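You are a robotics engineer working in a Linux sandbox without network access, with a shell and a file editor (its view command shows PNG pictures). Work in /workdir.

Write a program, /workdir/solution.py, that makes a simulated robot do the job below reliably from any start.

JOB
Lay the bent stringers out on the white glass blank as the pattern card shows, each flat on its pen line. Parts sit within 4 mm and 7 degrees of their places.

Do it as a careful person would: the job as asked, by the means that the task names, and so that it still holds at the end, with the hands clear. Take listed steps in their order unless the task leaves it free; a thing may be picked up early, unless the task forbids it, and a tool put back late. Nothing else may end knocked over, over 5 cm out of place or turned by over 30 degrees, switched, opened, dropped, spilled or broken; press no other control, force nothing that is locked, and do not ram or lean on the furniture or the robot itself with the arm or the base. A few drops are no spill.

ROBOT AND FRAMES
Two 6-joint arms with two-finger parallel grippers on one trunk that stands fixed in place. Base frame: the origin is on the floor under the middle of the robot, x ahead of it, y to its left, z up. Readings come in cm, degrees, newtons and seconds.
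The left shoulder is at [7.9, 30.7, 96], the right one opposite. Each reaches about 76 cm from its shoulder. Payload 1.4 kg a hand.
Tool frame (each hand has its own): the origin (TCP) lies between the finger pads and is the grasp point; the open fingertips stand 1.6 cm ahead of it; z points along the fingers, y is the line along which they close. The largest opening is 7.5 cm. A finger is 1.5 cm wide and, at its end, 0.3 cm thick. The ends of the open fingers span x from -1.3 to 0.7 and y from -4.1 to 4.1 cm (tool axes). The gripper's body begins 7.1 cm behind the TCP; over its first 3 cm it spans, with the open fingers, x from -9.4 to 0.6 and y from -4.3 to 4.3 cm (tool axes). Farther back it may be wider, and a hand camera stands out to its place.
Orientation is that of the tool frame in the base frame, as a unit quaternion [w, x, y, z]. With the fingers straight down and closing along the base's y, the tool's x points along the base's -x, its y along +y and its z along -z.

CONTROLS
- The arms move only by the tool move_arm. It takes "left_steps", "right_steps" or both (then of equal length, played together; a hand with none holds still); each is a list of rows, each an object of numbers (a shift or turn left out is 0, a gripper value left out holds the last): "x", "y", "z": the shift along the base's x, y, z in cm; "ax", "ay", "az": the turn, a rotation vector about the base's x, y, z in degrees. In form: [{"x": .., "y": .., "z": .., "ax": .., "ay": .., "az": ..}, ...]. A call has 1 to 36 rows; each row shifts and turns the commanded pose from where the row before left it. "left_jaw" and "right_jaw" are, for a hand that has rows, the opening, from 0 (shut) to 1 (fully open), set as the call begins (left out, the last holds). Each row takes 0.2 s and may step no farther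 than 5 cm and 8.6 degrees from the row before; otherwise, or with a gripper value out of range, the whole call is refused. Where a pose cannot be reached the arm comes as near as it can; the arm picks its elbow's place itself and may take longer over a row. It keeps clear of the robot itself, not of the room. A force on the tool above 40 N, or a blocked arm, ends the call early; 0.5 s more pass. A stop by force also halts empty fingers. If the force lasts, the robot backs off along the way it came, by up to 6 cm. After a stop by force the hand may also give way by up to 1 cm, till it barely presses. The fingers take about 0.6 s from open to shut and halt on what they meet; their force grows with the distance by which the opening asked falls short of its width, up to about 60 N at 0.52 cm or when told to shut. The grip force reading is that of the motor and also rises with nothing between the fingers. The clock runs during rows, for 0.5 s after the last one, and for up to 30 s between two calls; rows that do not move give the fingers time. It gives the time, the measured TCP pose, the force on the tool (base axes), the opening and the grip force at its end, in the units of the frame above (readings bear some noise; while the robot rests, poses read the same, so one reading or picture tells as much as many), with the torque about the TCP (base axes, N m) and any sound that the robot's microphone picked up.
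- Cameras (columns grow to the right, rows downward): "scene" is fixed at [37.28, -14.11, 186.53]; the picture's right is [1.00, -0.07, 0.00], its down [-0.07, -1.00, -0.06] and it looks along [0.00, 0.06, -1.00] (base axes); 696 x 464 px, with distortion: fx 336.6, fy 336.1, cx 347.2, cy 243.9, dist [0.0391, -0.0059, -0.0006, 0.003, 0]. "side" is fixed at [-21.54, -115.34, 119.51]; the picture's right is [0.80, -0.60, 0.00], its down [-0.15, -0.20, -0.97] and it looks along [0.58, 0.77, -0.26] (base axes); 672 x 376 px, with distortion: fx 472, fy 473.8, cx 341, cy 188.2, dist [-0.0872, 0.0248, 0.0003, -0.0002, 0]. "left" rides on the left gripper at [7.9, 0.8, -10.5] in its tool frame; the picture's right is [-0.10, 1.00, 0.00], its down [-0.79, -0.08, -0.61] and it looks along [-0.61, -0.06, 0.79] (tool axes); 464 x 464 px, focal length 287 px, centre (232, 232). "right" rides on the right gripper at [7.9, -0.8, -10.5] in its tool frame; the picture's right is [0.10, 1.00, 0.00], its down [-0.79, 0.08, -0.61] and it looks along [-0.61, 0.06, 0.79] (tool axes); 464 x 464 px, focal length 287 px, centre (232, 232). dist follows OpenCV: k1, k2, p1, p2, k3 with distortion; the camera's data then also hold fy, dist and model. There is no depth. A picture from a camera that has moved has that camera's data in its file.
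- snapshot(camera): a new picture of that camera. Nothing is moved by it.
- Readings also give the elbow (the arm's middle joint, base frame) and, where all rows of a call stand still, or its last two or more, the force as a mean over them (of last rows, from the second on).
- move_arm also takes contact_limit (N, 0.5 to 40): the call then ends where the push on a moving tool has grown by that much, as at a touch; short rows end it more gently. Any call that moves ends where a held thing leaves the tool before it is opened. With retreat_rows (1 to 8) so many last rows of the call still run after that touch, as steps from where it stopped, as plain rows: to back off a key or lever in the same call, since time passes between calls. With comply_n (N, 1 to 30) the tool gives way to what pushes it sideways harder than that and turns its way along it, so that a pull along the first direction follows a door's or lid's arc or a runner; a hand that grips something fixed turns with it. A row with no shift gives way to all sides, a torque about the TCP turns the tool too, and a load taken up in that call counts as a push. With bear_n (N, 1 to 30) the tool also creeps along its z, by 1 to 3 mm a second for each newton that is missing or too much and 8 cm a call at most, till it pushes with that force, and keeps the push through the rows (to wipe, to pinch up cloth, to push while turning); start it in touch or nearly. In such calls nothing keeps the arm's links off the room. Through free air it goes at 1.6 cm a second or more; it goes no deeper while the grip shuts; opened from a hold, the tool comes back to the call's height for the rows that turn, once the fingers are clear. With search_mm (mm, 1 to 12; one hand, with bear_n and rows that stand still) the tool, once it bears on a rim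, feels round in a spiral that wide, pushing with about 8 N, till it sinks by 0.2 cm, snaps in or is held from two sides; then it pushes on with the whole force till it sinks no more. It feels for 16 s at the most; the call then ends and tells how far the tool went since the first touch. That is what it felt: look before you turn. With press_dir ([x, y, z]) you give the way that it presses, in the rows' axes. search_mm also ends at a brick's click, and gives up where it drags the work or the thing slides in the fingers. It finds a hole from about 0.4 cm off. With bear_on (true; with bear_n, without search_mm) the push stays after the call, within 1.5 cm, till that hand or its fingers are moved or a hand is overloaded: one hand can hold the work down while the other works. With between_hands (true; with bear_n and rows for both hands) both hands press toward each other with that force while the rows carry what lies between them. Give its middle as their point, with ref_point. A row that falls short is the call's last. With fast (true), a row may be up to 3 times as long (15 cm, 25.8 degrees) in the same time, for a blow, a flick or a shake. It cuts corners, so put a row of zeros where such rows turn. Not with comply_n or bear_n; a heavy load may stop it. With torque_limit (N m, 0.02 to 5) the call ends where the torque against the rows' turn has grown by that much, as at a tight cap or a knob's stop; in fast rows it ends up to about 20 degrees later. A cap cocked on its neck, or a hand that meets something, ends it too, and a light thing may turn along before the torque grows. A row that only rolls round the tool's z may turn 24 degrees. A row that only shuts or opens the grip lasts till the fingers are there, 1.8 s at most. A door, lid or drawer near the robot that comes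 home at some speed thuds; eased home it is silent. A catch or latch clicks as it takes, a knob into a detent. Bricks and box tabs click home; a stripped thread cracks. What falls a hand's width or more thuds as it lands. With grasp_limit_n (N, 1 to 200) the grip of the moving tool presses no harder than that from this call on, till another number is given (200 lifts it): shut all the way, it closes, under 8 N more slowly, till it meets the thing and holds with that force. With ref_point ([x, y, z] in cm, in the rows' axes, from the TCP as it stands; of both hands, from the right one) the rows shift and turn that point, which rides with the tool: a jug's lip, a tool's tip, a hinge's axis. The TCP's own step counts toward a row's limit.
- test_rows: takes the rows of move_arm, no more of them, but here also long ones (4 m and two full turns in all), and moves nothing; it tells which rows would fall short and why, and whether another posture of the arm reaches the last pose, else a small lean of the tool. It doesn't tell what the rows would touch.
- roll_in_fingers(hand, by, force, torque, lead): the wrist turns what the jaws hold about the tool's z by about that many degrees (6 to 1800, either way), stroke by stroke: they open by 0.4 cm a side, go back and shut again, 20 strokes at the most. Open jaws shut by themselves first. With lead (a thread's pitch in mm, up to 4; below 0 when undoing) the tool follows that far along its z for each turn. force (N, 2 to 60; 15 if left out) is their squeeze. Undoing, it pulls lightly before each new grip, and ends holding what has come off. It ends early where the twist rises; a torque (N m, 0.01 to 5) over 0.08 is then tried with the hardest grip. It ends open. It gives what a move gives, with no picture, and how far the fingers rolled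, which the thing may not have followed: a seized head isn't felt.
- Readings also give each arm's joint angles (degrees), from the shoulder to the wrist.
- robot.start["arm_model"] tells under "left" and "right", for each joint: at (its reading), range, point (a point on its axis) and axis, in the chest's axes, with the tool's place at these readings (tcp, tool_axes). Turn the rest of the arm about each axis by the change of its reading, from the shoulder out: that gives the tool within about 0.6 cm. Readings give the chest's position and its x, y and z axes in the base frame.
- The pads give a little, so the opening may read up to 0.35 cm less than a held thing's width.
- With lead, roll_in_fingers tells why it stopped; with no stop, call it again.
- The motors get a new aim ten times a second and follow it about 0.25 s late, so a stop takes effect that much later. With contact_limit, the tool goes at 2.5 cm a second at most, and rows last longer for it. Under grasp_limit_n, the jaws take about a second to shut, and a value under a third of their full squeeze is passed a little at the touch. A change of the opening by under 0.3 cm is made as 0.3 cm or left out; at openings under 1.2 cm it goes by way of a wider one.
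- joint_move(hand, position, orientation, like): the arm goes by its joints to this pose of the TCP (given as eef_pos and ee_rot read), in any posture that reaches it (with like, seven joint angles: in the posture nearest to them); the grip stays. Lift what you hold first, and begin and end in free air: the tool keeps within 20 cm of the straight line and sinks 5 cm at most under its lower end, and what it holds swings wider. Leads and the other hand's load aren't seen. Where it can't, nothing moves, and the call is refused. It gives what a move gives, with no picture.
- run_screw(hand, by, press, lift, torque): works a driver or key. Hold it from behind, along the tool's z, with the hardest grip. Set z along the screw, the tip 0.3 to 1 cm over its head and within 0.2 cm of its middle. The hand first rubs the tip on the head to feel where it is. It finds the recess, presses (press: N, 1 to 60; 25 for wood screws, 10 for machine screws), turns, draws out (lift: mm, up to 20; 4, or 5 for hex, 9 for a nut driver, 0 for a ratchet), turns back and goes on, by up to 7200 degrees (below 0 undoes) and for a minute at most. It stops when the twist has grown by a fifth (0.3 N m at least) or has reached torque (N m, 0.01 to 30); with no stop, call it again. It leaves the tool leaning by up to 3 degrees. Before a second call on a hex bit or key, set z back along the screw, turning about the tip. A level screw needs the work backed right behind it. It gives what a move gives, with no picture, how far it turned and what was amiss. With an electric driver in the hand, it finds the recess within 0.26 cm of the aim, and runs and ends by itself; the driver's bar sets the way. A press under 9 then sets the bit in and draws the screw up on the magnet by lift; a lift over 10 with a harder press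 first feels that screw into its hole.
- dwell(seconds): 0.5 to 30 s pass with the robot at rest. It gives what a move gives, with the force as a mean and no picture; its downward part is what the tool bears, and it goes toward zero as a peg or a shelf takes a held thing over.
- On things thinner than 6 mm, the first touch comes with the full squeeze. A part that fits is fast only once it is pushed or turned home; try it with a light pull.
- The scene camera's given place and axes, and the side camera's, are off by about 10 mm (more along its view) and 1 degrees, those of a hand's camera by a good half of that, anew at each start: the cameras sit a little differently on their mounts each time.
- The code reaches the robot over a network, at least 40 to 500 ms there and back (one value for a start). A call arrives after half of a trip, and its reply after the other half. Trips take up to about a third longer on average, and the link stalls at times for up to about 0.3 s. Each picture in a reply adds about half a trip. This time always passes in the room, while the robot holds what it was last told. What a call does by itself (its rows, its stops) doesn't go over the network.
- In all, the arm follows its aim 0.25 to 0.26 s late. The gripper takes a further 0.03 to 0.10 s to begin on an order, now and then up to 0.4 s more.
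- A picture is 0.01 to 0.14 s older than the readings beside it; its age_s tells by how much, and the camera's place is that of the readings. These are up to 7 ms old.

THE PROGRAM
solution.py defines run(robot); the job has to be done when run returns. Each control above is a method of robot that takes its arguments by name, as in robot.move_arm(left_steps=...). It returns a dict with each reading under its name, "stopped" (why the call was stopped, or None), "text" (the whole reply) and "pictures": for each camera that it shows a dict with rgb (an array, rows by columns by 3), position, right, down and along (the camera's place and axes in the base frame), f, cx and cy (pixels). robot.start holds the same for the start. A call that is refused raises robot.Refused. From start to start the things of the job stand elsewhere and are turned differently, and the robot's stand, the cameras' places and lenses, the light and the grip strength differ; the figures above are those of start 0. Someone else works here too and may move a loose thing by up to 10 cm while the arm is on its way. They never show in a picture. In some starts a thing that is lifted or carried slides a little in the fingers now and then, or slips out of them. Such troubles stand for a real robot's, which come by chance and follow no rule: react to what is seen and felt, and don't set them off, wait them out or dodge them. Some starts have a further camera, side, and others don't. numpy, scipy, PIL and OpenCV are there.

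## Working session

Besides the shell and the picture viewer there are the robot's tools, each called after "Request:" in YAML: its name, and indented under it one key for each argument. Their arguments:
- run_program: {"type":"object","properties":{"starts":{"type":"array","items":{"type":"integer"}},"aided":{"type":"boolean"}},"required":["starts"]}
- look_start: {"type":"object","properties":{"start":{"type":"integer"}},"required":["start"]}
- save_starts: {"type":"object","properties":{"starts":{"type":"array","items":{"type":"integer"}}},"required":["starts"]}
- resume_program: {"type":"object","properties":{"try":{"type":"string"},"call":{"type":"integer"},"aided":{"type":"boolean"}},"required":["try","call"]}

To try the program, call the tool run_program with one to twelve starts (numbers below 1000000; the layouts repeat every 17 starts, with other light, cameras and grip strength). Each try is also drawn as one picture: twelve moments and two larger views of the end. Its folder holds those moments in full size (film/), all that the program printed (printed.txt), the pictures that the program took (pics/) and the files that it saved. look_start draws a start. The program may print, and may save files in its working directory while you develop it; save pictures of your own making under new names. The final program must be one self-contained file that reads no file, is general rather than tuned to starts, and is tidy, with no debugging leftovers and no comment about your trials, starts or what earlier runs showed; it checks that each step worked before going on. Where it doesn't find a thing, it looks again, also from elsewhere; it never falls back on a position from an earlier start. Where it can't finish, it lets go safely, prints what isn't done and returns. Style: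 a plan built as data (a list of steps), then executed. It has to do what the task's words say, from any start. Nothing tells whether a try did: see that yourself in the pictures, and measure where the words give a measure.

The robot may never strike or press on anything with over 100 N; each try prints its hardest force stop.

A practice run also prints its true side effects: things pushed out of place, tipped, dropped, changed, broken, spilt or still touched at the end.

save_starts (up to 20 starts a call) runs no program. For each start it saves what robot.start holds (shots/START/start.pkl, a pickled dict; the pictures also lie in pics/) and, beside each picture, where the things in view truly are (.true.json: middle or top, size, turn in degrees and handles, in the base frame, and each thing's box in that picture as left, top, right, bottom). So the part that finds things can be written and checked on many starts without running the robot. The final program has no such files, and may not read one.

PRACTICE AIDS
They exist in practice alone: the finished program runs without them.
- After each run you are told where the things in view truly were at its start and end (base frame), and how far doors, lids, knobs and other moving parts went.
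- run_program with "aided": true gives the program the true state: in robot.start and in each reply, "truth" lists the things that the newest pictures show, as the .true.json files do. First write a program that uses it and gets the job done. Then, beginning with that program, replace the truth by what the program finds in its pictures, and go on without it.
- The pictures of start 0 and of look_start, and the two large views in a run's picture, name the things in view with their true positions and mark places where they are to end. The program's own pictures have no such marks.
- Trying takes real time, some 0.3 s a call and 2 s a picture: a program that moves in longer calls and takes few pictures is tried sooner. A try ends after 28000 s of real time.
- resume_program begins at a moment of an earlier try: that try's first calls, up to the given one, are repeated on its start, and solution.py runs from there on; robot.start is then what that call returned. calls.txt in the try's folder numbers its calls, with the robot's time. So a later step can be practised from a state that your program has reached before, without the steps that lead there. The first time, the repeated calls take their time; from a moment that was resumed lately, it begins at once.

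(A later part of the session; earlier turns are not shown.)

View /workdir/runs/040_start111/film.png

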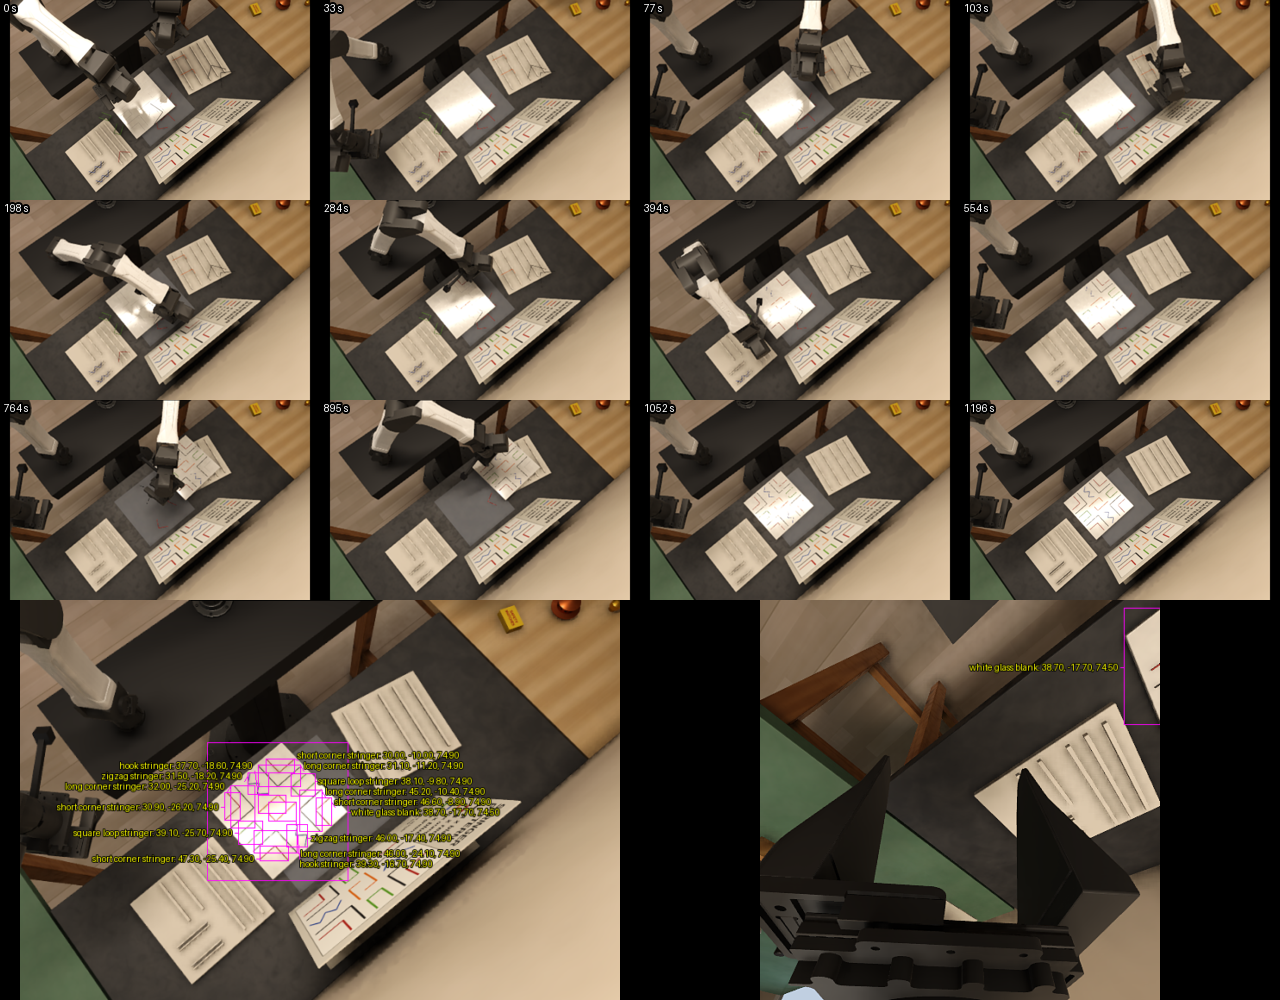

